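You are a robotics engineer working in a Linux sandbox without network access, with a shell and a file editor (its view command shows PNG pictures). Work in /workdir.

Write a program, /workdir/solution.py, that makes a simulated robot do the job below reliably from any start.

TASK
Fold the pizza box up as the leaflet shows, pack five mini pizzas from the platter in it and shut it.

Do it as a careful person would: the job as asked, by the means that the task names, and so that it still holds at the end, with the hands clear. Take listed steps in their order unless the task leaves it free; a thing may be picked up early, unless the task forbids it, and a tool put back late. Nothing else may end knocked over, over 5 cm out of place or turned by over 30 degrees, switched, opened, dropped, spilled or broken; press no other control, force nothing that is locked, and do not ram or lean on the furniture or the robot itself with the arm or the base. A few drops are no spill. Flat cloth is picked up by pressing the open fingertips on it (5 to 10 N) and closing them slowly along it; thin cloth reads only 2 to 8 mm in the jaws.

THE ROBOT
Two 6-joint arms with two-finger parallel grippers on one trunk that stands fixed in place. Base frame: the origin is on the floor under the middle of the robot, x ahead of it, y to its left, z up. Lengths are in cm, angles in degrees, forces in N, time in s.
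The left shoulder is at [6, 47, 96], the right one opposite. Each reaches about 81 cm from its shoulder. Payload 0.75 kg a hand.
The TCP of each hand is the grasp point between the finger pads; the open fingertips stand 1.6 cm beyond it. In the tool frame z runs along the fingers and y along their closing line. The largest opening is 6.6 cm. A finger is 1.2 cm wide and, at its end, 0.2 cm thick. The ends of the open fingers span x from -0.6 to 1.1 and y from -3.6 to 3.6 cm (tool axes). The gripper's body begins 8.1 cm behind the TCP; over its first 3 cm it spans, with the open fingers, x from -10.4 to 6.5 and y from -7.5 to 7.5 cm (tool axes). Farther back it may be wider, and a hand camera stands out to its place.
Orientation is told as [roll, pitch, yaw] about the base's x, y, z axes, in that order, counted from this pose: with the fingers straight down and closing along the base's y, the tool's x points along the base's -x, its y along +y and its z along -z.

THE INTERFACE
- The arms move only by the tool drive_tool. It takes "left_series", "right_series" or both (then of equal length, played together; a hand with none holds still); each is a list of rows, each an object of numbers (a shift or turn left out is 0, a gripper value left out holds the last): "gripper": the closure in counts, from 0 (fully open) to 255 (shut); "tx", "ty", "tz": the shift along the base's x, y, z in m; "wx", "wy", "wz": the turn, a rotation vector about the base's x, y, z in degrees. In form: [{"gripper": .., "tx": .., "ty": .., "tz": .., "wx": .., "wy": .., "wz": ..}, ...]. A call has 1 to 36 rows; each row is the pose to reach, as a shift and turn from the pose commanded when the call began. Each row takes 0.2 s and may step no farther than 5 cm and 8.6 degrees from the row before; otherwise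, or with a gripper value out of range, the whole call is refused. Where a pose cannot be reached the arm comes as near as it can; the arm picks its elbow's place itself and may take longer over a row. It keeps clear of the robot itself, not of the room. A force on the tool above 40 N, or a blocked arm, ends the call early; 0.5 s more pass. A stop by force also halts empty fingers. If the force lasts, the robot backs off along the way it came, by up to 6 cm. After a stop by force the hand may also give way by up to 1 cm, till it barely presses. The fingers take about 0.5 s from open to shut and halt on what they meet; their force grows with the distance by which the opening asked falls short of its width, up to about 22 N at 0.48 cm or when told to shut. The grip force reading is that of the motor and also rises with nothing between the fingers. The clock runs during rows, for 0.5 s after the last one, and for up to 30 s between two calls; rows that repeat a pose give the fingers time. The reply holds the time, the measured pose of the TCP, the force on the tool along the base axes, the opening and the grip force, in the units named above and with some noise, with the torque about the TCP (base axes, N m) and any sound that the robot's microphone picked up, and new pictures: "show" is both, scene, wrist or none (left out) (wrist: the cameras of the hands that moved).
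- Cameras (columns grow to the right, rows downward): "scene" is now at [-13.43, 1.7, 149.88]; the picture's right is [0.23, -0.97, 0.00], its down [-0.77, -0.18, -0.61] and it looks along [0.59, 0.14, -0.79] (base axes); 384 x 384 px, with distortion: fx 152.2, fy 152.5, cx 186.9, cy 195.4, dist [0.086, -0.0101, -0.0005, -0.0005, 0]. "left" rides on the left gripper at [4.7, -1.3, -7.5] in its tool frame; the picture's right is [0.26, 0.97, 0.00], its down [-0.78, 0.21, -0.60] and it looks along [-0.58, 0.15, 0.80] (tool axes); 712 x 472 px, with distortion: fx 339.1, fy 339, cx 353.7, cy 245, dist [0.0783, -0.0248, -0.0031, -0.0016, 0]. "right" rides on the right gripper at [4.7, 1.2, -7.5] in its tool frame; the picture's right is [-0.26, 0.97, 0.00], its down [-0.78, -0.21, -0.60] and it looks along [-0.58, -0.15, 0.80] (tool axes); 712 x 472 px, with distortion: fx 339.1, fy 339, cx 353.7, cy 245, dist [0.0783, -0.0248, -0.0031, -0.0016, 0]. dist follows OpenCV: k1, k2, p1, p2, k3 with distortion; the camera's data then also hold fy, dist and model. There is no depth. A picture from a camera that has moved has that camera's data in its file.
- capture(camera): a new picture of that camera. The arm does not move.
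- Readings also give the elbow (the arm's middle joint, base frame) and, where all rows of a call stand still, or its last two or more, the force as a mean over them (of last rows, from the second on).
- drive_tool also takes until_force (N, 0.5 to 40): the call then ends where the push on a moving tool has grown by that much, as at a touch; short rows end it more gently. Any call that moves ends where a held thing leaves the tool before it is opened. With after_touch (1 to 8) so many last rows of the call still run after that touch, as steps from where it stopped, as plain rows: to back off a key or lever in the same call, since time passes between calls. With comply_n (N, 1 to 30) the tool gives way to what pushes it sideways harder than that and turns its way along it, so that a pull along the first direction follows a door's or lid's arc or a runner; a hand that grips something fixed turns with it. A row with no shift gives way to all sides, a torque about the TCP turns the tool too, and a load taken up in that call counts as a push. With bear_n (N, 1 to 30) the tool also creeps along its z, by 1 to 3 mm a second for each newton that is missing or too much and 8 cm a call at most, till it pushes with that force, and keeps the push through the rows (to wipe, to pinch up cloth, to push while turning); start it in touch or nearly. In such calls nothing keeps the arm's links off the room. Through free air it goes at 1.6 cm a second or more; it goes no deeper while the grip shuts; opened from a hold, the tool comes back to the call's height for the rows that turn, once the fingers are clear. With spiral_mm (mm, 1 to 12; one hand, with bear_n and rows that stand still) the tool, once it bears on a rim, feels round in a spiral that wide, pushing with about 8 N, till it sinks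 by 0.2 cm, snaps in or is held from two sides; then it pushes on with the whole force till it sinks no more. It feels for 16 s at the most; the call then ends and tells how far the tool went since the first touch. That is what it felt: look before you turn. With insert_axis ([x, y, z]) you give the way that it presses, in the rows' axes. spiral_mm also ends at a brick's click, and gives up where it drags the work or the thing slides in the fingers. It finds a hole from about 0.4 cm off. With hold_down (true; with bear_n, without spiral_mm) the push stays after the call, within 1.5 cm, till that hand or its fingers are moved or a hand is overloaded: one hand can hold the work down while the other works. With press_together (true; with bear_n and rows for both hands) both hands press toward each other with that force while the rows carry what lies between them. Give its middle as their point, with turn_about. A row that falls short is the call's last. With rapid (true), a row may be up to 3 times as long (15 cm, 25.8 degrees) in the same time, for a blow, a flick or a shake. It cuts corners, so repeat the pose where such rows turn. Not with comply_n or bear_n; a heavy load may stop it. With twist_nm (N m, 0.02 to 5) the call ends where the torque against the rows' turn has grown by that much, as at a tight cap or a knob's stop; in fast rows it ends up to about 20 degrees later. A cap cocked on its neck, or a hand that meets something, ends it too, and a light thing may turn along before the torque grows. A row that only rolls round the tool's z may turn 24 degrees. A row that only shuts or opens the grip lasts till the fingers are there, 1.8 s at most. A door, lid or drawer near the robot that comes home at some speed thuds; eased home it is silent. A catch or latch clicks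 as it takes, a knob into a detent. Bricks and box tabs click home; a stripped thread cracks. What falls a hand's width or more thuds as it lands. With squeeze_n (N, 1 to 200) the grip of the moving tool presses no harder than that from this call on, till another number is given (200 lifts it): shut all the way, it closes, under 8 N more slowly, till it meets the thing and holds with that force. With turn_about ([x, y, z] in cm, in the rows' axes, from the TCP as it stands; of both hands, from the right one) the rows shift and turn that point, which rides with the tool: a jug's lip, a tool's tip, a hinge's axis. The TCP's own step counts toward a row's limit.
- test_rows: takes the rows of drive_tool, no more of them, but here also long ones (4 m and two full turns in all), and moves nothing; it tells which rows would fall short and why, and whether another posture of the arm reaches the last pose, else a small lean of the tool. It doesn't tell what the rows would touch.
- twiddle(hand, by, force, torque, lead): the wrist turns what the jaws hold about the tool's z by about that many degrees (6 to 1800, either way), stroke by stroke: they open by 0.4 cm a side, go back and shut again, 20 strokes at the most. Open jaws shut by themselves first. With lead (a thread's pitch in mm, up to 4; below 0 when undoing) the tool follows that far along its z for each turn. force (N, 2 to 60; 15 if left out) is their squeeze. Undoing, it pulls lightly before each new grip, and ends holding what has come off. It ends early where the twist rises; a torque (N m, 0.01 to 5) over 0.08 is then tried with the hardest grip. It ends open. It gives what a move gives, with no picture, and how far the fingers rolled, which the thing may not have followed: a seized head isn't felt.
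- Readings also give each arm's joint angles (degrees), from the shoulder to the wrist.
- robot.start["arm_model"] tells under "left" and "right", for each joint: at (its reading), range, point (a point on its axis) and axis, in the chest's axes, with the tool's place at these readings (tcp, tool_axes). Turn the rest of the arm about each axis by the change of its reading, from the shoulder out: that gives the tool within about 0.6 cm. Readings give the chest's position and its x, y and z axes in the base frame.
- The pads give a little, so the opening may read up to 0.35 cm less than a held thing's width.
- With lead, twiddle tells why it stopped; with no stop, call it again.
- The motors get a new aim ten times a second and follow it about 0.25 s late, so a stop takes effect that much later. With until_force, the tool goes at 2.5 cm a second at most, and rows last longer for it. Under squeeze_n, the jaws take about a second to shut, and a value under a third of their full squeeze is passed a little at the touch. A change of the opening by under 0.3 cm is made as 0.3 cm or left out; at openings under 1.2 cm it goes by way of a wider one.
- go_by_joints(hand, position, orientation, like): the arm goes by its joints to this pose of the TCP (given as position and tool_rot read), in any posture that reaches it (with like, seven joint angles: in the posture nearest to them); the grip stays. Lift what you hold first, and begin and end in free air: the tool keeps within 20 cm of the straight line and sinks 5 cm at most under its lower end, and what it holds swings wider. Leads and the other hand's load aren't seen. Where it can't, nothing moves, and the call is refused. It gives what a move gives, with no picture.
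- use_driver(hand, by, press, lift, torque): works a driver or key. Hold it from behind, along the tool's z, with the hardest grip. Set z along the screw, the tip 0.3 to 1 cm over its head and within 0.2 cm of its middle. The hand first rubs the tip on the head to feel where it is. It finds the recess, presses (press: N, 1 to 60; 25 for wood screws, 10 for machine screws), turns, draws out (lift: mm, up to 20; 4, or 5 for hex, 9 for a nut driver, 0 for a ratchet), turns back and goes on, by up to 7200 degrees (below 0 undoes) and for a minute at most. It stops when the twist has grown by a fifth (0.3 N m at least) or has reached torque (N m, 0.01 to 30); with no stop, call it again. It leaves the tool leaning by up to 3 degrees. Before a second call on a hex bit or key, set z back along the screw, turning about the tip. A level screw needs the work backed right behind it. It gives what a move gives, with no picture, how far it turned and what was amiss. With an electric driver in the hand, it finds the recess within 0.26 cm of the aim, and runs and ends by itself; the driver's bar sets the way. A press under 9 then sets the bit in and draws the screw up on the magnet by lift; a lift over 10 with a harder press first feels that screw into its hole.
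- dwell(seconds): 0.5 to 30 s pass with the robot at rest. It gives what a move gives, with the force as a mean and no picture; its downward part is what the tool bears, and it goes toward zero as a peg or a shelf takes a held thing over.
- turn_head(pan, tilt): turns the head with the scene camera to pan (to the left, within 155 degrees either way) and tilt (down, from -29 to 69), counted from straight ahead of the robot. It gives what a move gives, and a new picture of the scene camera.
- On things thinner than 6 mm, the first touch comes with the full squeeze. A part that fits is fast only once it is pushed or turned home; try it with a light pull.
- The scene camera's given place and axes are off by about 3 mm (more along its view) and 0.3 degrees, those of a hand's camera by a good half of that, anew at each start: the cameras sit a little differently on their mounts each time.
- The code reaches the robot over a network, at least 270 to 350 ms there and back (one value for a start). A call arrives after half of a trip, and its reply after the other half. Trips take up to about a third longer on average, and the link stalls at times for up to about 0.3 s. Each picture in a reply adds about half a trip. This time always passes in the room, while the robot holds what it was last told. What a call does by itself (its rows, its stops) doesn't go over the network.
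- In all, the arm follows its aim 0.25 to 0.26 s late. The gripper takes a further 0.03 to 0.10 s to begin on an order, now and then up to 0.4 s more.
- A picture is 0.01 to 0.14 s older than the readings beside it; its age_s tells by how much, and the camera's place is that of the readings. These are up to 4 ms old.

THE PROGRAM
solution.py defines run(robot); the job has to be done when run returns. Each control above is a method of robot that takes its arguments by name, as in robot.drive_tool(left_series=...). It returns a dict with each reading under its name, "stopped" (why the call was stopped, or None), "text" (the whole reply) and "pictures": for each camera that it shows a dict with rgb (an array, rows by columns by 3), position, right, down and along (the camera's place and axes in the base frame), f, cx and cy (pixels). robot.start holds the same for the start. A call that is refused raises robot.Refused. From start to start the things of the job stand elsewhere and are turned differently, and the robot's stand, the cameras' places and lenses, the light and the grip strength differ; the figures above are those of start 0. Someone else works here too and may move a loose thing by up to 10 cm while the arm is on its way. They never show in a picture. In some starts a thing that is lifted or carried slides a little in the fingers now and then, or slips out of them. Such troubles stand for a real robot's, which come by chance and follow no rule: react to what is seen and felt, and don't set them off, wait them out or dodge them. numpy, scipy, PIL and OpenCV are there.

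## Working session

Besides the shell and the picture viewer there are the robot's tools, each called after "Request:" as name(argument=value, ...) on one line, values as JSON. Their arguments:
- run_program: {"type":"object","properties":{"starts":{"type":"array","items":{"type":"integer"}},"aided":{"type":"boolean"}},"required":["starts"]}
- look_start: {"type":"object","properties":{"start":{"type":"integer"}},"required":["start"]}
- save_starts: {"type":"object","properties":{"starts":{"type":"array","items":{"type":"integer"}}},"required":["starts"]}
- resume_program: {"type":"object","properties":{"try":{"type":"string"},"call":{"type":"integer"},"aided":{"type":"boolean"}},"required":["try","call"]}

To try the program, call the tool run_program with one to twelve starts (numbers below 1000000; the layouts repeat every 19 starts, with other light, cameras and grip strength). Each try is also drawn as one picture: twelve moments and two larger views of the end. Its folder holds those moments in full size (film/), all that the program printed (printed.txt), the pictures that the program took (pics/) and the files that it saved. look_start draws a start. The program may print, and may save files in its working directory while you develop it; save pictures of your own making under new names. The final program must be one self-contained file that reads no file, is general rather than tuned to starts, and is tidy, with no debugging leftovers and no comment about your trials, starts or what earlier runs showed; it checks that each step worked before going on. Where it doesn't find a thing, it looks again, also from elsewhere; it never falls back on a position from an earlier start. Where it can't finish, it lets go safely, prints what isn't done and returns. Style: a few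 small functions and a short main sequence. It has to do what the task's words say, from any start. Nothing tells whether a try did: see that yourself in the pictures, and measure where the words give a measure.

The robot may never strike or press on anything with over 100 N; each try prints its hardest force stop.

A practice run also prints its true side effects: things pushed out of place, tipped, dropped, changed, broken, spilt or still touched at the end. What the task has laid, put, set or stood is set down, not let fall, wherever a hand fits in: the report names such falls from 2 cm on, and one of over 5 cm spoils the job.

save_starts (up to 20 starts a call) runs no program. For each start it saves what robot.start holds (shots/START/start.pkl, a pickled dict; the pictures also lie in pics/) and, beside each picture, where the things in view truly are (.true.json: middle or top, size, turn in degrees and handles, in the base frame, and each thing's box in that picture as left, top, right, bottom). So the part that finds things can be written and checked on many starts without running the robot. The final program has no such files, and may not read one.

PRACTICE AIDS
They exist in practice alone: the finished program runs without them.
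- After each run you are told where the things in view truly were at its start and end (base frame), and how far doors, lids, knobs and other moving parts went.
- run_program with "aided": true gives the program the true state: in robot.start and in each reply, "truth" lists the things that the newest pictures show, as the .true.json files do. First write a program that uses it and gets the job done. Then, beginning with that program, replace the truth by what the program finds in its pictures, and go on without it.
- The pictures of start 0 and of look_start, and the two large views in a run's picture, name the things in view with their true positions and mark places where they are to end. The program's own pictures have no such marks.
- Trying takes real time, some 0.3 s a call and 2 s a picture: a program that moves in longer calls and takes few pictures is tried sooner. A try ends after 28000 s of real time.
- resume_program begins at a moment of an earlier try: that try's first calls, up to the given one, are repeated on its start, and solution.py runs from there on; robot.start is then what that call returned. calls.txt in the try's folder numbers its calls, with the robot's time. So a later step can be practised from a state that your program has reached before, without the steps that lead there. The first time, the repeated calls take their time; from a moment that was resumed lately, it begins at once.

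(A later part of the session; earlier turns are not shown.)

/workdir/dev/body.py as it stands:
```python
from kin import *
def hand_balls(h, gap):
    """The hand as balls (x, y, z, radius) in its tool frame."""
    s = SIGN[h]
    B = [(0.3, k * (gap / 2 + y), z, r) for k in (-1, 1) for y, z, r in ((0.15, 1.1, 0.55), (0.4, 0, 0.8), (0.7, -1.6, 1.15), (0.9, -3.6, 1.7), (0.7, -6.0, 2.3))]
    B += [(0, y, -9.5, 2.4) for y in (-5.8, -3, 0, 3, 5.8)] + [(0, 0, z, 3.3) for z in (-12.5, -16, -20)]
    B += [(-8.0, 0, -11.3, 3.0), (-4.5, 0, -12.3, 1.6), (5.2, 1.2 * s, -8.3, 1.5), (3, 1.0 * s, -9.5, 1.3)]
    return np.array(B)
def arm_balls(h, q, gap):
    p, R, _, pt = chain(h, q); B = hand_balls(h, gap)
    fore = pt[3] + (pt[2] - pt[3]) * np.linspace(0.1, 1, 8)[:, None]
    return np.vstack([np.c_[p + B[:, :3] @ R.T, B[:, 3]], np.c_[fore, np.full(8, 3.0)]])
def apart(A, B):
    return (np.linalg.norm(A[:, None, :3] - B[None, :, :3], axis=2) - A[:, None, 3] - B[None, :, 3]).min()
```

```bash
cd /workdir/dev; cat track.py arm.py logrobot.py
```

```text
from box import *
def layers(pic):
    rgb = cv2.GaussianBlur(pic['rgb'].astype(np.float32), (0, 0), 0.8)
    tot = rgb.sum(2)
    tan = (rgb[..., 0] - rgb[..., 2]) / (tot + 25)
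    return np.dstack([tan, np.log(tot + 25), tot / 3])

def edge_points(pic, R, t, ang):
    F = frames(ang); S = SAMPLES; idx = S[:, 0].astype(int); n = len(S)
    P = np.c_[S[:, 1:3], np.zeros(n)]; N = np.c_[S[:, 3:5], np.zeros(n)]
    X = place(F, idx, P); out = place(F, idx, P + N) - X; up = place(F, idx, P + [0, 0, 1]) - X
    view = X - t; dist = np.linalg.norm(view, axis=1); view /= dist[:, None]
    across = np.cross(np.cross(up, out), view); across /= np.linalg.norm(across, axis=1, keepdims=True) + 1e-9
    across *= np.where((across * out).sum(1) < 0, -1, 1)[:, None]
    mark = S[:, 5] < 0
    P[:, 2] = CARD / 2 * np.where(mark, -np.sign((up * view).sum(1)), np.sign((across * up).sum(1)))
    X = place(F, idx, P)
    who, s = cast(F, t, X - across * 0.4)
    seen = (who == idx) & (np.abs((up * view).sum(1)) > 0.12)
    beyond, s2 = cast(F, t, X + across * 0.45)
    far, _ = cast(F, t, X + across * 0.9)
    kind = np.where(mark, 2, np.where((beyond < 0) & (far < 0), 0, 1))
    upb = np.array([F[m][0][:, 2] for m in NAMES])[beyond]
    flat = (beyond >= 0) & (np.abs(s2 - 1) * dist < 0.5) & ((upb * up).sum(1) > 0.94)
    kind[flat & ~mark] = 3
    seen &= (kind != 1) | ((beyond >= 0) & ((s2 - 1) * dist > -0.8))
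    uv = project(pic, R, t, X); d = project(pic, R, t, X + across * 0.1) - uv
    tang = project(pic, R, t, X + np.cross(up, out) * 0.1) - uv
    nor = np.c_[tang[:, 1], -tang[:, 0]]; nor /= np.linalg.norm(nor, axis=1, keepdims=True) + 1e-9
    nor *= np.sign((nor * d).sum(1))[:, None]
    h, w = pic['rgb'].shape[:2]
    seen &= (((X - t) @ R)[:, 2] > 2) & (uv[:, 0] > 3) & (uv[:, 0] < w - 4) & (uv[:, 1] > 3) & (uv[:, 1] < h - 4)
    seen &= (((X - t) @ R)[:, 2] > 0.5 * dist)
    return dict(idx=idx[seen], P=P[seen], uv=uv[seen], nor=nor[seen], kind=kind[seen], k=np.flatnonzero(seen),
                px=np.abs((d * nor).sum(1))[seen] * 10)

def match(L, E, reach, dark=45, kinds=(0, 2, 3)):
    off = np.arange(-reach - 8, reach + 9, dtype=np.float32)
    m = (E['uv'][:, None] + E['nor'][:, None] * off[None, :, None]).astype(np.float32)
    prof = cv2.remap(L, m[..., 0], m[..., 1], cv2.INTER_LINEAR, borderValue=(0, 0, 0))
    tan, lum, val = prof[..., 0], prof[..., 1], prof[..., 2]
    c = np.arange(8, len(off) - 8)
    mean = lambda a, lo, hi: sum(a[:, c + k] for k in range(lo, hi + 1)) / (hi - lo + 1)
    lit = np.minimum(mean(val, -7, -4), mean(val, 4, 7)) > dark
    step = (mean(tan, -3, -1) - mean(tan, 1, 3)) / 0.05
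    step *= np.clip((mean(tan, -7, -4) - mean(tan, 4, 7)) / 0.07, 0, 1)
    ridge = (np.minimum(mean(lum, -8, -5), mean(lum, 5, 8)) - mean(lum, -2, 2)) / 0.03
    slot = (np.minimum(mean(tan, -8, -6), mean(tan, 6, 8)) - mean(tan, -3, 3)) / 0.02
    fold = np.abs(mean(lum, -2, -1) - mean(lum, 1, 2)) / 0.05
    kind = E['kind'][:, None]
    score = np.select([kind == 0, kind == 1, kind == 2], [step, fold, slot], ridge) * lit * np.isin(kind, kinds)
    j = np.argmax(np.minimum(score, 4 + 0.2 * score) * (1 - 0.4 * (off[c] / (reach + 1)) ** 2), 1).clip(1, len(c) - 2)
    r = np.arange(len(j)); a, b, d = score[r, j - 1], score[r, j], score[r, j + 1]
    sub = np.clip(0.5 * (a - d) / np.minimum(a - 2 * b + d, -1e-6), -0.5, 0.5)
    return off[c][j] + sub, (b > 1) & (b >= a) & (b >= d), lit[:, len(c) // 2]

def fit(pic, R, t, ang, free=(), reaches=(50, 30, 16, 8, 5, 4), sig=(4.0, 1.5), siga=15.0, dark=45):
    """Camera pose (R, t) in the box frame and the free angles that lay the model on the picture."""
    L = layers(pic); R0_, t0, a0 = R, t, dict(ang); x = np.zeros(6 + len(free))
    prior = np.r_[[np.radians(sig[0])] * 3, [sig[1]] * 3, [siga] * len(free)]
    def state(x):
        return Rot.from_rotvec(x[:3]).as_matrix() @ R0_, t0 + x[3:6], {**a0, **{n: a0.get(n, 0) + x[6 + i] for i, n in enumerate(free)}}
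    info = dict(n=0, good=0, rms=9, cov=np.diag(prior ** 2))
    for reach in reaches:
        E = edge_points(pic, *state(x))
        if len(E['uv']) < 10: break
        d, ok, lit = match(L, E, reach, dark, (0,) if reach > 16 else (0, 1, 2, 3) if reach < 9 else (0, 2))
        if ok.sum() < 10: break
        goal = (E['uv'] + E['nor'] * d[:, None])[ok]; idx, P, nor = E['idx'][ok], E['P'][ok], E['nor'][ok]
        base = np.array([1, 0.6, 1, 0.5])[E['kind'][ok]]
        def res(x):
            R, t, a = state(x)
            return ((project(pic, R, t, place(frames(a), idx, P)) - goal) * nor).sum(1)
        r0, x0 = res(x), x.copy()
        J = np.array([(res(x + e * s * 1e-3) - r0) / (s * 1e-3) for e, s in zip(np.eye(len(x)), prior)]).T
        for sc in (reach, reach / 2, reach / 4, reach / 4, max(reach / 6, 1), max(reach / 6, 1)):
            r = r0 + J @ (x - x0); w = base / (1 + (r / sc) ** 2) ** 2 / (2.5 + reach / 5) ** 2
            H = J.T @ (J * w[:, None]) + np.diag(prior ** -2.0)
            x = x - np.linalg.solve(H, J.T @ (w * r) + x / prior ** 2)
        good = np.abs(r) < 2
        info = dict(n=int((lit & (E['kind'] == 0)).sum()), good=int((good & (E['kind'][ok] == 0)).sum()), rms=float(np.sqrt(np.mean(r[good] ** 2))) if good.any() else 9,
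                    cov=np.linalg.inv(H), k=E['k'][ok], r=r / E['px'][ok], kind=E['kind'][ok], goal=goal)
    return (*state(x), info)
def campose(pic): return np.array([pic['right'], pic['down'], pic['along']]).T, np.array(pic['position'], float)
def ortho(R): U, _, V = np.linalg.svd(R); return U @ V
from kin import *
from track import *
OPEN = 6.6
GIVE = np.radians([0.75, 0.15, 0.15, 0.8, 0.4, 0.0])
class Trouble(Exception): pass

def gravity(h, q):
    p, R, ax, pt = chain(h, q); tau = np.zeros(6)
    for m, c, k in ((0.8, (pt[1] + pt[2]) / 2, 2), (0.9, pt[2] * 0.45 + pt[3] * 0.55, 3), (0.75, pt[3] + R[:, 2] * 8, 6)):
        tau[:k] += m * 0.0981 * (ax[:, 1] * (c - pt)[:, 0] - ax[:, 0] * (c - pt)[:, 1])[:k]
    return tau

class Arm:
    def __init__(self, name, start):
        self.name, self.cal, self.way, self.gap = name, np.zeros(14), np.zeros(6), OPEN
        self.soft, self.trim, self.seen, self.push = np.ones((2, 6)), np.zeros(6), [], np.zeros(3)
        self.read(start); self.goal = self.q.copy(); self.cmd = fk(name, self.q + self.lead(self.q))
    def read(self, r):
        h = self.name; near = joints(r, h); q = ik(h, *readpose(r, h), near)
        self.q = near if q is None or np.abs(q - near).max() > 0.02 else q
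        self.force, self.width = np.array(r[h + '_ft_force']), r[h + '_grip_width']
    def bias(self, q, cal=None):
        cal = self.cal if cal is None else cal; g = gravity(self.name, q)
        return cal[:6] + np.array([0, 0, cal[12] * (g[2] - 3.3), 0, cal[13] * g[4], 0])
    def pose(self, q=None):
        q = self.q if q is None else q
        return fk(self.name, q + self.bias(q))
    def solve(self, p, R, near=None):
        q = ik(self.name, p, R, self.goal if near is None else near)
        return None if q is None else q - self.bias(q)
    def lead_parts(self, q, way):
        g = gravity(self.name, q)
        return np.radians([-0.148 * g * [0, 1, 1, 0, 0, 0], way * (np.abs(g) * [0, 0.112, 0.125, 0, 0, 0] + [0.1, 0, 0, 0.2, 0.19, 0.2])])
    def strain(self, q, push):
        p, R, ax, pt = chain(self.name, q)
        return GIVE * (np.cross(ax, p + R[:, 2] * 1.6 - pt) @ push) / 100
    def lead(self, q):
        return (self.lead_parts(q, self.way) * self.soft).sum(0) + self.trim
    def camera(self, pic, q, cal=None):
        cal = self.cal if cal is None else cal
        p0, R0_ = fk(self.name, q); p1, R1 = fk(self.name, q + self.bias(q, cal)); Rc, tc = campose(pic)
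        return R1 @ expm(cal[9:12]) @ R0_.T @ ortho(Rc), p1 + R1 @ (R0_.T @ (tc - p0) + cal[6:9])

class Rig:
    def __init__(self, robot):
        self.robot, self.last = robot, robot.start
        self.arms = {h: Arm(h, robot.start) for h in SIGN}
    def take(self, r):
        self.last = r
        for a in self.arms.values():
            if a.name + '_position' in r: a.read(r)
        return r
    def sync(self, a, p, R):
        r = self.take(self.robot.go_by_joints(hand=a.name, position=[float(x) for x in p], orientation=[float(x) for x in rpy_of(R)]))
        a.cmd, a.goal, a.trim = (np.array(p, float), R), a.q.copy(), np.zeros(6)
    def play(self, plans, **kw):
        """plans: arm -> [(joints, gap)], one entry for each row."""
        n = max(len(p) for p in plans.values()); poses = {}
        for a, plan in plans.items():
            poses[a] = []
            for q, gap, push in plan + plan[-1:] * (n - len(plan)):
                a.way = np.clip(a.way + (q + a.strain(q, push) - a.goal - a.strain(a.goal, a.push)) / np.radians(0.12), -1, 1); a.goal, a.push = q, push
                if push[2] < -9: a.way[1:3] = np.sign(a.strain(q, push)[1:3])
                a.gap = a.gap if gap is None else gap
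                poses[a].append((*fk(a.name, q + a.lead(q) + a.strain(q, push)), a.gap))
        show = kw.pop('show', 'none'); fine = {a: [] for a in plans}
        for i in range(n):
            was = {a: poses[a][i - 1] if i else a.cmd for a in plans}
            k = int(max(max(np.linalg.norm(poses[a][i][0] - was[a][0]) / 4.8, np.linalg.norm(rotvec(poses[a][i][1] @ was[a][1].T)) / 0.145) for a in plans)) + 1
            for a in plans:
                (p0, Ra), (p1, Rb, gap) = was[a][:2], poses[a][i]
                fine[a] += [(p0 + (p1 - p0) * j / k, expm(rotvec(Rb @ Ra.T) * j / k) @ Ra, gap) for j in range(1, k + 1)]
        poses, n = fine, len(fine[a])
        for i in range(0, n, 36):
            series = {}
            for a in plans:
                (pc, Rc), part = a.cmd, poses[a][i:i + 36]
                series[a.name + '_series'] = [dict(zip(('gripper', 'tx', 'ty', 'tz', 'wx', 'wy', 'wz'), map(float, (
                    np.clip(255 * (1 - gap / OPEN), 0, 255), *(p - pc) / 100, *np.degrees(rotvec(R @ Rc.T)))))) for p, R, gap in part]
            r = self.take(self.robot.drive_tool(**series, show=show if i + 36 >= n else 'none', **kw))
            for a in plans: a.cmd = poses[a][i:i + 36][-1][:2]
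            short = [l for l in r['text'].split('\n') if 'out of reach' in l]
            if r['stopped'] or short:
                for a in (self.arms.values() if r['stopped'] else plans): a.goal, a.way, a.push = a.q.copy(), a.way * 0, np.zeros(3); a.cmd = fk(a.name, a.q + a.lead(a.q))
                print('stopped:', r['stopped'], short); break
        return r

def line(a, poses, step=1.0, turn=5.0, start=None):
    """Rows through poses (p, R, gap or None), in straight lines."""
    q = a.goal if start is None else start; p0, R0_ = a.pose(q); plan = []; f0 = a.push
    for p, R, gap, *f in poses:
        f = np.array(f[0], float) if f else np.zeros(3)
        w = rotvec(R @ R0_.T); n = max(1, int(np.ceil(max(np.linalg.norm(p - p0) / step, np.linalg.norm(f - f0) / 8, np.degrees(np.linalg.norm(w)) / turn) - 1e-3)))
        for k in range(1, n + 1):
            q = a.solve(p0 + (p - p0) * k / n, expm(w * k / n) @ R0_, q)
            if not inlim(q): raise Trouble('%s hand cannot reach %s' % (a.name, np.round(p)))
            plan.append((q, gap, f0 + (f - f0) * k / n))
        p0, R0_, f0 = p, R, f
    return plan

def swing(a, q1, gap=None, start=None):
    q0 = a.goal if start is None else start
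    P = [fk(a.name, q0 + (q1 - q0) * s) for s in np.linspace(0, 1, 11)]
    d = max(max(np.linalg.norm(x[0] - y[0]) / 2.8, np.degrees(np.linalg.norm(rotvec(x[1] @ y[1].T))) / 6.0) for x, y in zip(P, P[1:]))
    n = max(1, int(np.ceil(d * 10)))
    return [(q0 + (q1 - q0) * k / n, gap, np.zeros(3)) for k in range(1, n + 1)]

def learn(a):
    """Refit how far the joints sag and stick, from a free move that has just ended."""
    a.seen.append((a.lead_parts(a.goal, a.way), ik(a.name, *a.cmd, a.goal) - a.q))
    for j in (1, 2):
        A = np.array([s[0][:, j] for s in a.seen]) / np.radians(0.2); y = np.array([s[1][j] for s in a.seen]) / np.radians(0.2)
        a.soft[:, j] = np.linalg.solve(A.T @ A + np.eye(2) * 25, A.T @ y + 25)

def tool(az, tilt, roll=0.0):
    """Fingers leaning by tilt from straight down toward azimuth az; at roll 0 the camera is underneath."""
    return rz(np.radians(az)) @ ry(-np.radians(tilt)) @ rz(np.radians(roll)) @ R0

def calibrate(rig, shots, box):
    """shots: (arm, joints, picture, fitted R, fitted t, information). box: x, y, z, yaw."""
    from scipy.optimize import least_squares
    arms = list(rig.arms.values())
    sd = np.r_[np.radians([1, 1, 1, 2.5, 2.5, 2.5]), [0.2] * 3, np.radians([0.2] * 3), np.radians([0.1, 0.5])]
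    def res(x):
        B = rz(x[3]); out = [(x[:4] - box) / [2, 2, 0.4, 0.1]]
        cal = {a: x[4 + 14 * i:18 + 14 * i] for i, a in enumerate(arms)}
        for a, q, pic, R, t, W in shots:
            Rc, tc = a.camera(pic, q, cal[a])
            out.append(W @ np.r_[rotvec(B.T @ Rc @ R.T), B.T @ (tc - x[:3]) - t])
        return np.concatenate(out + [cal[a] / sd for a in arms])
    s = least_squares(res, np.r_[box, np.zeros(28)], loss='soft_l1', f_scale=2.5, x_scale=np.r_[1, 1, 1, 0.02, sd, sd], max_nfev=25)
    for i, a in enumerate(arms): a.cal = s.x[4 + 14 * i:18 + 14 * i]
    return s.x[:4], s.fun[4:-28].reshape(-1, 6)

def weight(cov):
    floor = np.diag(np.r_[[np.radians(0.08)] * 3, [0.04] * 3] ** 2)
    return np.linalg.cholesky(np.linalg.inv(cov[:6, :6] + floor)).T
import pickle, cv2, threading, os, time, sys
class Log:
    def __init__(self, robot, limit=3000):
        self.r = robot; self.Refused = robot.Refused; self.start = robot.start; self.f = open('log.pkl', 'wb'); self.n = 0
        self.note = {}; self.t0 = time.time(); self.idle = time.time(); self.limit = limit
        threading.Thread(target=self.watch, daemon=True).start()
        self.put('start', {}, robot.start)
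    def watch(self):
        ev = threading.Event()
        while True:
            ev.wait(5)
            if (self.idle and time.time() - self.idle > 240) or time.time() - self.t0 > self.limit + 200:
                print('WATCHDOG', flush=True); os._exit(3)
    def put(self, name, kw, rep):
        rep = dict(rep); rep.pop('text', None) if name == 'capture' else None
        rep['pictures'] = {c: {**p, 'rgb': cv2.imencode('.jpg', p['rgb'], [1, 97, 7, 0x111111])[1]} for c, p in (rep.get('pictures') or {}).items()}
        pickle.dump(dict(n=self.n, name=name, kw=kw, rep=rep, note=self.note, real=time.time() - self.t0), self.f); self.f.flush(); self.note = {}; self.n += 1
    def __getattr__(self, name):
        def call(**kw):
            if time.time() - self.t0 > self.limit: raise SystemExit('real-time limit')
            self.idle = None
            try: rep = getattr(self.r, name)(**kw)
            finally: self.idle = time.time()
            self.put(name, kw, rep); return rep
        return call
```

```bash
cd /workdir/dev; cat devlib.py exp10.py build.sh
```

```text
np.set_printoptions(precision=2, suppress=True, linewidth=200)
SHORT = {'left side': 'side-', 'right side': 'side+', 'left front ear': 'fear-', 'right front ear': 'fear+', 'left back ear': 'bear-', 'right back ear': 'bear+',
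         'front wall': 'front', 'wall top': 'top', 'inner wall': 'inner', 'back wall': 'back', 'lid': 'lid', 'lid flap': 'flap', 'left lid wing': 'wing-', 'right lid wing': 'wing+'}
def tangles(r): return {SHORT[t['name'][10:]]: t['now'] for t in r.get('truth') or [] if t['name'][10:] in SHORT}
def tbox(r):
    T = {t['name']: t for t in r.get('truth') or []}
    if 'pizza box' not in T: return None
    b = T['pizza box']
    return np.array([*b['centre'][:2], b['centre'][2] - 0.1, np.radians(b['yaw'])]), b['tilt']
def W(box, p): return box[:3] + rz(box[3]) @ np.array(p, float)
def Bx(box, p): return rz(box[3]).T @ (p - box[:3])
def report(rig, box, tag=''):
    r = rig.last; tb = tbox(r); s = tag + ' |'
    for a in rig.arms.values():
        p, R = a.pose(); g, Rg = a.pose(a.goal); tip = np.array([0.3, 0, 1.6])
        s += ' %s tip %s err %s F %s w %.1f|' % (a.name[0], Bx(box, p + R @ tip), Bx(box, p + R @ tip) - Bx(box, g + Rg @ tip), np.round(a.force), a.width)
    if tb: s += ' box %s %.0f t%s' % (Bx(box, tb[0][:3]), np.degrees(tb[0][3] - box[3]), tb[1])
    print(rig.robot.n - 1, s, {k: round(v) for k, v in tangles(r).items() if abs(v) > 0.6}, r.get('sound') or '', flush=True)
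def devcal(rig, box):
    L, Rr = rig.arms['left'], rig.arms['right']; shots = []
    for a, s in ((L, 1), (Rr, -1)): rig.sync(a, [30, 32 * s, 102], R0)
    for a, s in ((L, 1), (Rr, -1)):
        for u, v, z, tilt, roll in ((0, 14, 19, 15, 0), (6, 8, 14, 10, 60), (-6, 6, 14, 20, -50), (3, 2, 9, 35, 15), (2, 10, 12, 5, 110), (-3, 10, 16, 25, -20)):
            p = W(box, [u, v * s, z]); d = p - shoulder(a.name)
            for extra in (0, 10, 20, 30):
                q = a.solve(p, tool(np.degrees(np.arctan2(d[1], d[0])), tilt + extra, roll * s))
                if inlim(q) and q[2] > 0.5: break
            else: continue
            plan = swing(a, q); r = rig.play({a: plan + plan[-1:]}, show='wrist'); learn(a)
            pic = r['pictures'][a.name]; Rc, tc = a.camera(pic, a.q); B = rz(box[3])
            R, t, _, info = fit(pic, B.T @ Rc, B.T @ (tc - box[:3]), {})
            if info['good'] > 40: shots.append((a, a.q.copy(), pic, R, t, weight(info['cov'])))
        rig.play({a: swing(a, a.solve(np.array([30, 28 * s, 98.]), tool(-40 * s, 10)))})
    box, res = calibrate(rig, shots, box)
    print('box', box, np.degrees(box[3]), 'res', np.sqrt((res ** 2).mean(1)))
    for a in (L, Rr): print(np.degrees(a.cal[:6]), a.cal[6:9], np.degrees(a.cal[9:]), a.soft[:, 1:3].ravel())
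    return box
def save(rig, box, name):
    pickle.dump((box, {h: dict(vars(a)) for h, a in rig.arms.items()}), open(name, 'wb'))
def low(R, gap=0.0, side=0):
    """Tool point of the lowest corner of the tip(s)."""
    ys = [s * (gap / 2 + t) for s in ((-1, 1) if side == 0 else (side,)) for t in (0, 0.25)]
    P = np.array([(x, y, 1.6) for x in (-0.2, 0.8) for y in ys]); z = P @ R[2]
    return P[z < z.min() + 0.03].mean(0)
def at(box, p, R, gap=0.0, side=0): return W(box, p) - R @ low(R, gap, side), R, gap
def report(rig, box, tag='', hands='lr'):
    r = rig.last; tb = tbox(r); s = tag + ' |'
    for a in rig.arms.values():
        if a.name[0] not in hands: continue
        p, R = a.pose(); g, Rg = a.pose(a.goal); tip = low(Rg, a.width, getattr(a, 'side', 0))
        s += ' %s %s e%s F%s w%.1f/%.0f|' % (a.name[0], Bx(box, p + R @ tip), Bx(box, p + R @ tip) - Bx(box, g + Rg @ tip), np.round(rz(box[3]).T @ a.force).astype(int), a.width, r.get(a.name + '_finger_force', 0))
    if tb: s += ' box %s %.0f t%s' % (np.round(Bx(box, tb[0][:3]), 1), np.degrees(tb[0][3] - box[3]), tb[1])
    snd = [l for l in r['text'].split('\n') if 'sound' in l or 'click' in l]
    print(rig.robot.n - 1, s, ' '.join('%s:%.1f' % (k, v) for k, v in sorted(tangles(r).items()) if abs(v) > 0.15), *snd, flush=True)
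def restore(rig, path):
    box, st = pickle.load(open(path, 'rb'))
    for h, a in rig.arms.items(): vars(a).update(st[h])
    return box
def unit(v): v = np.array(v, float); return v / np.linalg.norm(v)
def padtool(box, d, e, beta, gamma, flip=False):
    """Pads facing along d (box frame), ramp by beta, leaning along e by gamma. Returns R and the side of the pushing finger."""
    d, e, up = np.array([*d, 0.0]), np.array([*e, 0.0]), np.array([0, 0, 1.0]); b, g = np.radians([beta, gamma])
    n = d * np.cos(b) + up * np.sin(b); z = np.cos(g) * (d * np.sin(b) - up * np.cos(b)) + np.sin(g) * e
    s = 1 if (np.cross(n, z) @ e < 0) != flip else -1
    return rz(box[3]) @ np.array([np.cross(s * n, z), s * n, z]).T, -s

UP = np.array([0, 0, 1.0])
def v3(d): return np.array([d[0], d[1], 0.0])
def orient(box, d, e, phi, gamma, flip=False):
    """closing line along d (outward) raised by phi; fingers leaning along e by gamma, camera underneath. Returns R, side of outer finger."""
    d, e = v3(d), v3(e); f, g = np.radians([phi, gamma])
    n = d * np.cos(f) + UP * np.sin(f); z = np.cos(g) * (d * np.sin(f) - UP * np.cos(f)) + np.sin(g) * e
    s = 1 if (np.cross(n, z) @ e < 0) != flip else -1
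    return rz(box[3]) @ np.array([np.cross(s * n, z), s * n, z]).T, s
def padtip(gap, s, gamma): return np.array([0.3 + np.clip(gamma / 10, -0.5, 0.5), s * gap / 2, 1.6])
def put(box, p, R, pt, gap): return W(box, p) - R @ pt, R, gap
class Dev:
    def __init__(self, robot, limit, state=None):
        self.robot = Log(robot, limit); self.rig = Rig(self.robot); self.L, self.R = self.rig.arms['left'], self.rig.arms['right']
        if state: self.box0, self.t0 = restore(self.rig, state)
        else:
            self.t0 = tbox(robot.start)[0]; self.box0 = devcal(self.rig, self.t0.copy()); self.rig.take(self.robot.capture(camera='scene'))
            save(self.rig, (self.box0, self.t0), 'state.pkl'); print('CAL DONE', self.robot.n - 1)
        self.box = self.box0.copy(); self.upd()
    def upd(self):
        tb = tbox(self.rig.last)
        if tb is not None: self.box[:] = self.box0 + (tb[0] - self.t0) * [1, 1, 0, 1]
        return self.box
    def ang(self, n): return tangles(self.rig.last).get(n, 0.0)
    def rep(self, tag, hands='lr'):
        d = apart(*[arm_balls(a.name, a.q + a.bias(a.q), a.width) for a in (self.L, self.R)])
        report(self.rig, self.box, tag + (' CLOSE %.1f' % d if d < 2 else ''), hands)
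    def go(self, a, poses, tag, step=1.0, turn=5.0, **kw):
        r = self.rig.play({a: line(a, poses, step, turn)}, **kw); self.rep(tag, a.name[0]); return r
    def fly(self, moves, tag, **kw):
        r = self.rig.play({a: swing(a, self.must(a, p, R), g) for a, (p, R, g) in moves.items()}, **kw); self.rep(tag, ''.join(a.name[0] for a in moves)); return r
    def must(self, a, p, R):
        q = a.solve(p, R)
        if not inlim(q): raise Trouble('%s cannot reach %s' % (a.name, p))
        return q
    def azim(self, a, p):
        d = W(self.box, p) - shoulder(a.name); return np.degrees(np.arctan2(d[1], d[0]))
    def up(self, a, dz, gap=None):
        p, R = a.pose(a.goal); self.go(a, [(p + UP * dz, R, gap)], 'up', 1.5)
    def mark(self, name):
        save(self.rig, (self.box0, self.t0), name + '.pkl'); print('MARK', name, self.robot.n - 1, flush=True)
def Fb(box, f): return (rz(box[3]) @ np.array(f, float),)
def hold(D, a, u, v, f, tilt=38, daz=10):
    box = D.box; Rh = tool(D.azim(a, [u, v, 0]) + daz * SIGN[a.name], tilt); a.side = 0
    D.fly({a: at(box, [u, v, 7], Rh)}, 'above')
    D.go(a, [at(box, [u, v, 1.0], Rh), at(box, [u, v, 0.3], Rh), at(box, [u, v, 0.3], Rh) + Fb(box, [0, 0, -f])], 'hold'); D.upd()
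def lift(D, a, name, h, d, e, Ln, gamma, beta, pre, ths, release=True):
    box = D.upd(); h, d3 = np.array([*h, 0.15]), v3(d); F = lambda f: Fb(box, f)
    def arc(th):
        t = np.radians(th); return h + (d3 * np.cos(t) + UP * np.sin(t)) * Ln + (d3 * np.sin(t) - UP * np.cos(t)) * 0.15
    R, k = orient(box, d, e, -beta, gamma); a.side = k; G = 6.0; pt = padtip(G, k, gamma)
    P = lambda p, g=G: put(box, p, R, pt, g)
    D.fly({a: P(arc(0) + d3 * 0.6 + UP * 7)}, 'above')
    o = arc(0) + d3 * 0.55
    D.go(a, [P(o + UP), P(o), P(o) + F([0, 0, -3])], 'down')
    D.go(a, [P(arc(0)) + F(-d3 * pre - 3 * UP)] * 3, 'preload', 0.3)
    for th in ths:
        t = np.radians(th)
        D.go(a, [P(arc(th)) + F(-pre * (d3 * np.cos(t) + UP * np.sin(t) * 0.5))], 'arc %.0f' % th, 0.5)
        if th > 14 and D.ang(name) < 1.5: break
    p, _ = a.pose(a.goal); B = rz(box[3])
    if release: D.go(a, [(p + B @ (d3 * 0.5 + UP * 0.5), R, G), (p + B @ (d3 * 2.5 + UP * 0.5), R, G), (p + B @ (d3 * 2.5 + UP * 4), R, G)], 'release')
    return D.ang(name) > 5
def pinch(D, a, name, h, d, e, Ln, gam, sq, press, phis):
    box = D.upd(); G = 6.5; c = np.array([*h, 0.3]) + v3(d) * (Ln + 0.45 - G)
    def pin(phi, G, z=0.0):
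        R, k = orient(box, d, e, phi, gam); a.side = k
        return put(box, c + UP * z, R, padtip(G, -k, gam), G)
    D.fly({a: pin(-2.5, G, 6)}, 'pinch above')
    D.go(a, [pin(-2.5, G, 1), pin(-2.5, G), pin(-2.5, G) + Fb(box, [0, 0, -press])], 'pinch down')
    pp = lambda phi: pin(phi, 6.0)[:2] + (0.0,) + Fb(box, -press * UP - v3(d) * 3)
    D.go(a, [pp(-2.5)] * 3, 'pinch squeeze', squeeze_n=sq)
    for phi in phis:
        D.go(a, [pp(phi)], 'pinch %d' % phi, turn=3)
        if a.width < 3 or (phi > 8 and D.ang(name) < 1): break
    p, R = a.pose(a.goal); D.go(a, [(p, R, 6.6)] * 2 + [(p + UP * 5, R, 6.6)], 'open', squeeze_n=200)
    return D.ang(name) > 5

def sweep(D, a, name, h, d, e, Ln, gamma, top, beta=5, dwell=0, back=True):
    box = D.upd(); h, d3 = np.array([*h, 0.15]), v3(d)
    R, k = orient(box, d, e, -beta, gamma); a.side = k; G = 6.6; pt = padtip(G, k, gamma)
    P = lambda p, g=G: put(box, p, R, pt, g)
    def arc(th):
        t = np.radians(th); o = d3 * np.sin(t) - UP * np.cos(t); r = d3 * np.cos(t) + UP * np.sin(t)
        return h + r * (Ln - 0.1) + o * 0.15 - UP * min(1.2, Ln * np.sin(t) - 0.15) if th < 85 else h + r * (Ln - 1.2) + o * 0.15
    th0 = D.ang(name); a0 = arc(min(th0, 80)) + d3 * 0.8; hi = a0 * [1, 1, 0] + UP * 8
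    D.fly({a: P(hi)}, 'above')
    path = [P(a0)] + [P(arc(th)) for th in np.linspace(th0, top, int((top - th0) / 12) + 2)]
    D.go(a, path + path[-1:] * 2, 'push %d' % top)
    if dwell: D.rig.take(D.robot.dwell(seconds=dwell)); D.rep('dwell', '')
    if back: D.go(a, [P(arc(th) + (d3 * np.sin(np.radians(th)) - UP * np.cos(np.radians(th))) * 0.3) for th in np.linspace(top, 50, int((top - 50) / 15) + 2)[1:]] + [P(h + d3 * 4.5 + UP * 8)], 'back')
def run(robot):
    D = Dev(robot, 1500, '/workdir/runs/010_start12/state.pkl'); L, Rr, box = D.L, D.R, D.box
    for name, s, v, gam in (('side-', -1, 4, 10), ('side+', 1, 5, 20)):
        for sq, pr in ((11, 16), (15, 20), (20, 24)):
            if pinch(D, L, name, (s * 9.65, v), (s, 0), (0, -1), 4.8, gam, sq, pr, (2, 6, 10, 16, 40)): break
        else: return
    D.fly({L: at(box, [0, 12, 12], tool(-90, 20))}, 'away'); D.mark('pinched')
    hold(D, Rr, 0, -7, 15)
    for top in (100, 130, 150, 178): sweep(D, L, 'side-', (-9.65, 5), (-1, 0), (0, -1), 4.8, 20, top)
    sweep(D, L, 'side+', (9.65, 5), (1, 0), (0, -1), 4.8, 20, 130, dwell=10)
    sweep(D, L, 'side+', (9.65, 5), (1, 0), (0, -1), 4.8, 20, 130)
    sweep(D, L, 'side+', (9.65, 5), (1, 0), (0, -1), 4.8, 20, 185, dwell=3)
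    D.rig.take(D.robot.dwell(seconds=10)); D.rep('dwell', '')
    D.fly({L: at(box, [0, 20, 16], tool(-90, 25), 6.6)}, 'away', show='both'); D.mark('sides')
#!/bin/bash
cd /workdir/dev; cat kin.py body.py box.py track.py arm.py logrobot.py devlib.py "$@" | grep -v -E '^from (kin|box|track|arm) import' > ../solution.py; cd ..; python3 -c "import solution"
```

View /workdir/start0/pics/000_scene.png

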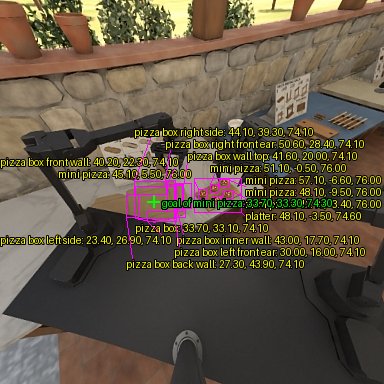

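```bash
cd /workdir; cat runs/017_start12/printed.txt | cut -c1-220; ls runs/017_start12 runs/017_start12/* | head -60; ls runs/004_start12/pics | head -50; ls tmp; cat shots/12/pics/000_scene.true.json 2>/dev/null | head -c 3500; ls shots/12 shots/12/*
```

```text
1 pinch above | l [-15.11   4.01   6.13] e[-0.05  0.01  0.13] F[-2  3  1] w6.6/0| box [-0.1 -0.5  0.1] -1 t0 
2 pinch down | l [-15.23   4.11  -0.02] e[-0.17  0.11 -0.03] F[-1  1 20] w6.6/0| box [-0.1 -0.5  0.1] -1 t0 
3 pinch squeeze | l [-14.54   4.2   -0.  ] e[-0.09  0.2  -0.04] F[-4  2 15] w5.8/9| box [-0.1 -0.5  0.1] -1 t0 
4 pinch 2 | l [-14.5    4.19   0.47] e[-0.07  0.19 -0.04] F[-4  1 15] w5.8/11| box [-0.1 -0.5  0.1] -1 t0 side-:5.5
5 pinch 6 | l [-14.45   4.19   0.85] e[-0.05  0.19 -0.08] F[-5  3 16] w5.8/10| box [-0.1 -0.5  0.1] -1 t0 side-:10.5
6 pinch 10 | l [-14.22   4.19   1.23] e[-0.03  0.19 -0.09] F[-5  2 15] w5.8/10| box [-0.1 -0.5  0.1] -1 t0 side-:15.4
7 pinch 16 | l [-14.06   4.2    1.83] e[-0.02  0.2  -0.08] F[-4  2 15] w5.7/11| box [-0.1 -0.5  0.1] -1 t0 side-:22.7
8 pinch 40 | l [-10.94   5.02   1.51] e[ 0.36  1.02 -1.22] F[ 2 -2  1] w1.6/0| box [-0.2 -0.1  0.2] -1 t0 side-:14.5
9 open | l [-13.36   4.09   9.22] e[-0.14  0.09 -0.12] F[ 1 -1 -4] w6.6/0| box [ 1.  -0.9  0.2] -1 t0 side-:14.5
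10 pinch above | l [15.07  5.32  6.04] e[0.01 0.32 0.03] F[-9  5  2] w6.6/0| box [-0.1 -0.5  0.2] -1 t0 
11 pinch down | l [14.98  5.36 -0.05] e[-0.02  0.36 -0.06] F[-4  3 18] w6.5/0| box [-0.1 -0.5  0.2] -1 t0 side-:14.5
12 pinch squeeze | l [14.74  5.37 -0.04] e[ 0.28  0.37 -0.08] F[ 7 -2 17] w5.9/9| box [ 0.1 -0.5  0.1] -1 t0 side-:14.5
13 pinch 2 | l [14.66  5.39  0.42] e[ 0.23  0.39 -0.09] F[10 -3 16] w5.8/11| box [ 0.1 -0.5  0.1] -1 t0 side+:5.3 side-:14.5
14 pinch 6 | l [14.64  5.4   0.82] e[ 0.24  0.4  -0.11] F[ 7 -1 18] w5.8/10| box [ 0.1 -0.5  0.1] -1 t0 side+:9.9 side-:14.5
15 pinch 10 | l [14.42  5.43  1.2 ] e[ 0.22  0.43 -0.12] F[ 7 -2 18] w5.8/10| box [ 0.1 -0.5  0.1] -1 t0 side+:14.1 side-:14.5
16 pinch 16 | l [12.5   5.24  1.19] e[-0.53  0.24 -0.43] F[-5  7 19] w3.6/0| box [ 0.4 -0.7  0.1] -1 t0 side-:14.5
17 open | l [14.7   5.26  7.04] e[0.25 0.26 0.  ] F[ 0  0 -4] w6.6/0| box [ 0.  -0.7  0.2] 0 t0 front:0.2
18 pinch above | l [15.1   5.12  5.92] e[ 0.03  0.12 -0.09] F[-8  5  0] w6.6/0| box [-0.1 -0.5  0.2] -1 t0 front:0.2
19 pinch down | l [15.13  5.12 -0.04] e[ 0.07  0.12 -0.05] F[ 1 -2 19] w6.6/0| box [-0.1 -0.5  0.1] -1 t0 front:0.2 side-:14.5
20 pinch squeeze | l [14.76  5.12 -0.04] e[ 0.27  0.12 -0.07] F[ 9 -3 18] w5.9/13| box [ 0.1 -0.5  0.1] -1 t0 front:0.2 side-:14.5
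21 pinch 2 | l [14.73  5.14  0.45] e[ 0.27  0.14 -0.06] F[ 9 -4 19] w5.9/14| box [ 0.1 -0.5  0.1] -1 t0 front:0.2 side+:5.4 side-:14.5
22 pinch 6 | l [14.66  5.16  0.84] e[ 0.22  0.16 -0.09] F[10 -3 20] w5.9/14| box [ 0.1 -0.5  0.1] -1 t0 front:0.2 side+:10.3 side-:14.5
23 pinch 10 | l [14.45  5.16  1.23] e[ 0.21  0.16 -0.1 ] F[ 9 -4 19] w5.8/12| box [ 0.1 -0.5  0.1] -1 t0 front:0.2 side+:15.3 side-:14.5
24 pinch 16 | l [14.21  5.17  1.85] e[ 0.15  0.17 -0.07] F[ 9 -2 19] w5.8/13| box [ 0.1 -0.5  0.1] -1 t0 front:0.2 side+:22.5 side-:14.5
stopped: None ["left hand out of reach, approached as far as the arm can: row 8 (row 8: the arm can't take that pose from this posture; short by 0.4 cm and 3.0 degrees)"]
25 pinch 40 | l [9.51 5.01 0.41] e[0. 0. 0.] F[-1  0  9] w0.0/0| box [ 0.4 -0.6  0.1] -1 t0 side+:12.8 side-:14.5
26 open | l [11.43  5.59  5.29] e[-0.78  0.69 -2.01] F[ 5 -4 -5] w6.6/0| box [-2.   0.3  0.2] -1 t0 front:0.2 side+:12.8 side-:14.5
27 away | l [-0.53 12.78 10.06] e[-0.65  0.78 -1.94] F[ 6 -4 -2] w0.0/18| box [-2.   0.3  0.2] -1 t0 side+:12.8 side-:14.5
MARK pinched 27
28 above | r [-0.07 -7.02  6.95] e[-0.07 -0.02 -0.05] F[-4 -4  2] w0.0/17| box [-2.   0.3  0.2] -1 t0 front:0.2 side+:12.8
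29 hold | r [ 0.01 -7.    0.55] e[ 0.01 -0.    0.25] F[-1  1 18] w0.0/17| box [-2.   0.4  0.1] -1 t0 front:0.2 side+:12.8 side-:14.5
30 above | l [-16.16   5.65   6.2 ] e[-1.    0.65 -1.79] F[ 3 -5 -3] w6.6/0| box [-0.1 -0.5  0.1] -1 t0 front:0.2 side+:12.8 side-:14.5
stopped: stopped in row 9 (left hand): the force on the tool passed its limit at 59 N (the readings are from after the stop); the commanded pose is now the measured one []
31 push 100 | l [-16.09   5.71   0.  ] e[0. 0. 0.] F[-1  1  4] w6.6/0| box [-0.1 -0.5  0.1] -1 t0 front:0.2 side+:12.8 side-:14.5
32 back | l [-14.25   5.12   7.96] e[ 0.02  0.12 -0.18] F[ 1 -1 -5] w6.6/0| box [ 0.9 -0.7  0.2] -2 t0 back:-0.2 front:0.2 side+:12.8 side-:16.1
33 above | l [-15.29   5.08   7.83] e[-0.16  0.08 -0.16] F[-3  4  0] w6.6/0| box [-0.1 -0.5  0.2] -1 t0 back:-0.2 front:0.2 side+:12.8 side-:16.1
34 push 130 | l [-7.76  5.14  2.69] e[-0.19  0.14 -0.31] F[-4  4  2] w6.6/0| box [ 1.2 -0.9  0.2] -5 t0 fear+:0.5 front:1.0 side+:12.8 side-:15.6
35 back | l [-14.21   5.15   7.96] e[ 0.06  0.15 -0.18] F[ 1 -3 -4] w6.6/0| box [ 1.2 -0.9  0.2] -5 t0 fear+:0.5 front:1.0 side+:12.8 side-:15.6
36 above | l [-15.28   5.05   7.74] e[-0.14  0.05 -0.25] F[-4  3  2] w6.6/0| box [-0.  -0.5  0.2] -1 t0 fear+:0.5 front:1.0 side+:12.8 side-:15.6
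37 push 150 | l [-6.75  4.97  1.84] e[-0.02 -0.03 -0.23] F[-4  3  3] w6.6/0| box [ 0.9 -0.5  0.2] -1 t0 fear+:0.5 front:0.6 side+:12.8 side-:15.6
38 back | l [-14.58   5.27   7.81] e[-0.31  0.27 -0.33] F[ 0  1 -5] w6.6/0| box [ 0.9 -0.5  0.2] -1 t0 fear+:0.5 front:0.6 side+:12.8 side-:15.6
39 above | l [-15.42   5.04   7.8 ] e[-0.28  0.04 -0.19] F[-2  3  2] w6.6/0| box [-0.  -0.5  0.2] -1 t0 fear+:0.5 front:0.6 side+:12.8 side-:15.6
40 push 178 | l [-6.27  5.07  0.29] e[-0.1   0.07 -0.12] F[-6  3  5] w6.6/0| box [ 0.8 -0.4  0.2] -1 t0 fear+:0.5 front:0.5 side+:12.8 side-:15.7
41 back | l [-14.28   5.27   7.98] e[-0.01  0.27 -0.16] F[ 3 -3 -3] w6.6/0| box [ 0.8 -0.4  0.2] -1 t0 fear+:0.5 front:0.5 side+:12.8 side-:15.7
42 above | l [15.08  5.23  7.85] e[-0.11  0.23 -0.14] F[-13   5   1] w6.6/0| box [-0.  -0.5  0.2] -1 t0 fear+:0.5 front:0.5 side+:12.8 side-:15.7
Traceback (most recent call last):
  File "solution.py", line 544, in run
    sweep(D, L, 'side+', (9.65, 5), (1, 0), (0, -1), 4.8, 20, 130, dwell=10)
    ~~~~~^^^^^^^^^^^^^^^^^^^^^^^^^^^^^^^^^^^^^^^^^^^^^^^^^^^^^^^^^^^^^^^^^^^
  File "solution.py", line 532, in sweep
    D.go(a, path + path[-1:] * 2, 'push %d' % top)
    ~~~~^^^^^^^^^^^^^^^^^^^^^^^^^^^^^^^^^^^^^^^^^^
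  File "solution.py", line 472, in go
    r = self.rig.play({a: line(a, poses, step, turn)}, **kw); self.rep(tag, a.name[0]); return r
                          ~~~~^^^^^^^^^^^^^^^^^^^^^^
  File "solution.py", line 312, in line
    if not inlim(q): raise Trouble('%s hand cannot reach %s' % (a.name, np.round(p)))
                     ^^^^^^^^^^^^^^^^^^^^^^^^^^^^^^^^^^^^^^^^^^^^^^^^^^^^^^^^^^^^^^^^
<run_path>.Trouble: left hand cannot reach [56. 10. 76.]
runs/017_start12/calls.txt
runs/017_start12/film.png
runs/017_start12/log.pkl
runs/017_start12/pinched.pkl
runs/017_start12/printed.txt
runs/017_start12/solution.py

runs/017_start12:
calls.txt
film
film.png
log.pkl
pics
pinched.pkl
printed.txt
solution.py

runs/017_start12/film:
00_62s.png
01_63s.png
02_74s.png
03_81s.png
04_86s.png
05_98s.png
06_103s.png
07_119s.png
08_127s.png
09_138s.png
10_160s.png
11_168s.png

runs/017_start12/pics:
027_scene.json
027_scene.png
000_left.json
000_left.png
000_right.json
000_right.png
000_scene.json
000_scene.png
002_left.json
002_left.png
004_left.json
004_left.png
008_left.json
008_left.png
010_left.json
010_left.png
014_left.json
014_left.png
016_left.json
016_left.png
019_left.json
019_left.png
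021_right.json
021_right.png
023_right.json
023_right.png
026_right.json
026_right.png
028_right.json
028_right.png
031_right.json
031_right.png
032_right.json
032_right.png
032_scene.json
032_scene.png
a.png
all.png
an2.pkl
{"time_s": 0.0, "things": [{"name": "pizza box", "centre": [40.1, 6.6, 74.1], "size": [19.3, 20.3, 0.3], "yaw": -1.0, "tilt": 0, "foot_top_z": [74.0, 74.3], "box": [146, 170, 181, 198]}, {"name": "mini pizza", "centre": [35.9, -25.5, 76.0], "size": [5.4, 5.3, 1.6], "yaw": -84.0, "tilt": 0, "foot_top_z": [75.2, 76.8], "box": [210, 177, 219, 186]}, {"name": "pizza box inside", "top": [40.1, 6.8, 74.3], "size": [16.6, 16.6], "yaw": -1.0}, {"name": "mini pizza", "centre": [43.7, -29.0, 76.0], "size": [5.4, 5.3, 1.6], "yaw": 136.0, "tilt": 0, "foot_top_z": [75.2, 76.8], "box": [213, 167, 222, 175]}, {"name": "mini pizza", "centre": [28.6, -31.5, 76.0], "size": [5.4, 5.3, 1.6], "yaw": -14.0, "tilt": 0, "foot_top_z": [75.2, 76.8], "box": [223, 186, 232, 195]}, {"name": "mini pizza", "centre": [44.2, -38.4, 76.0], "size": [5.4, 5.3, 1.6], "yaw": 66.0, "tilt": 0, "foot_top_z": [75.2, 76.8], "box": [227, 165, 235, 173]}, {"name": "mini pizza", "centre": [36.4, -35.0, 76.0], "size": [5.4, 5.3, 1.6], "yaw": -154.0, "tilt": 0, "foot_top_z": [75.2, 76.8], "box": [225, 175, 234, 183]}, {"name": "pizza box left front ear", "centre": [27.9, -5.9, 74.1], "handles": [[28.8, -8.2, 74.1]], "moves": "turns", "axis": [-1.0, 0.02, 0.0], "pivot": [27.9, -3.0, 74.1], "now": -0.0, "shut_open": [90.0, 0.0], "box": [180, 194, 191, 201]}, {"name": "pizza box left side", "centre": [28.1, 6.8, 74.1], "moves": "turns", "axis": [0.02, 1.0, 0.0], "pivot": [30.5, 6.8, 74.1], "now": 0.0, "shut_open": [90.0, 0.0], "box": [147, 195, 181, 205]}, {"name": "pizza box front wall", "centre": [39.9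, -6.0, 74.1], "moves": "turns", "axis": [-1.0, 0.02, 0.0], "pivot": [40.0, -3.6, 74.1], "now": -0.0, "shut_open": [90.0, 0.0], "box": [178, 169, 188, 195]}, {"name": "pizza box wall top", "centre": [39.9, -8.7, 74.1], "moves": "turns", "axis": [-1.0, 0.02, 0.0], "pivot": [39.9, -8.4, 74.1], "now": -0.0, "shut_open": [90.0, 0.0], "box": [186, 176, 190, 194]}, {"name": "pizza box inner wall", "centre": [39.9, -11.4, 74.1], "handles": [[39.8, -13.0, 74.1]], "moves": "turns", "axis": [-1.0, 0.02, 0.0], "pivot": [39.9, -9.0, 74.1], "now": 0.0, "shut_open": [90.0, 0.0], "box": [187, 169, 197, 193]}, {"name": "pizza box left back ear", "centre": [28.3, 19.3, 74.1], "handles": [[29.3, 21.3, 74.1]], "moves": "turns", "axis": [1.0, -0.02, 0.0], "pivot": [28.2, 16.6, 74.1], "now": 0.0, "shut_open": [90.0, 0.0], "box": [137, 198, 147, 206]}, {"name": "pizza box right front ear", "centre": [52.0, -6.3, 74.1], "handles": [[51.5, -8.6, 74.1]], "moves": "turns", "axis": [-1.0, 0.02, 0.0], "pivot": [52.1, -3.4, 74.1], "now": -0.0, "shut_open": [90.0, 0.0]}, {"name": "pizza box back wall", "centre": [40.3, 19.2, 74.1], "moves": "turns", "axis": [1.0, -0.02, 0.0], "pivot": [40.3, 16.8, 74.1], "now": -0.0, "shut_open": [90.0, 0.0], "box": [138, 173, 147, 199]}, {"name": "pizza box right side", "centre": [52.2, 6.4, 74.1], "moves": "turns", "axis": [-0.02, -1.0, 0.0], "pivot": [49.8, 6.5, 74.1], "now": 0.0, "shut_open": [90.0, 0.0], "box": [148, 166, 177, 173]}]}shots/12/start.pkl

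shots/12:
pics
start.pkl

shots/12/pics:
000_left.json
000_left.png
000_left.true.json
000_right.json
000_right.png
000_right.true.json
000_scene.json
000_scene.png
000_scene.true.json
```

```bash
cd /workdir; cat runs/004_start12/calls.txt | cut -c1-150 | head -40; python3 dev/mont.py tmp/a.png 3 0.7 0 runs/004_start12/pics/0{02,04,08,10,14,16}_left.png runs/004_start12/pics/0{21,23,26}_right.png; cat dev/mont.py
```

```text
1 2.2 s go_by_joints
2 2.5 s capture
3 4.4 s go_by_joints
4 4.7 s capture
5 6.4 s go_by_joints
6 6.7 s capture
7 8.7 s go_by_joints
8 9.0 s capture
9 11.4 s go_by_joints
10 11.7 s capture
11 14.3 s drive_tool
12 16.4 s go_by_joints
13 16.8 s capture
14 19.3 s go_by_joints
15 19.6 s capture
16 21.3 s go_by_joints
17 21.6 s capture
18 23.0 s go_by_joints
19 23.3 s capture
20 25.8 s go_by_joints
21 26.1 s capture
22 28.4 s go_by_joints
23 28.8 s capture
24 30.8 s drive_tool
import sys,cv2,numpy as np,os
# mont.py out cols scale flip files...
out,cols,scale,flip=sys.argv[1],int(sys.argv[2]),float(sys.argv[3]),int(sys.argv[4])
ims=[]
for f in sys.argv[5:]:
    im=cv2.imread(f)
    if flip and 'scene' not in f and 'film' not in f: im=im[::-1,::-1].copy()
    im=cv2.resize(im,None,fx=scale,fy=scale,interpolation=cv2.INTER_AREA if scale<1 else cv2.INTER_CUBIC)
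    cv2.putText(im,os.path.basename(f)[:-4],(4,14),0,0.5,(0,255,255),1)
    ims.append(im)
H=max(i.shape[0] for i in ims);W=max(i.shape[1] for i in ims)
rows=(len(ims)+cols-1)//cols
M=np.zeros((rows*H,cols*W,3),np.uint8)
for k,im in enumerate(ims): M[k//cols*H:k//cols*H+im.shape[0],k%cols*W:k%cols*W+im.shape[1]]=im
cv2.imwrite(out,M)
```

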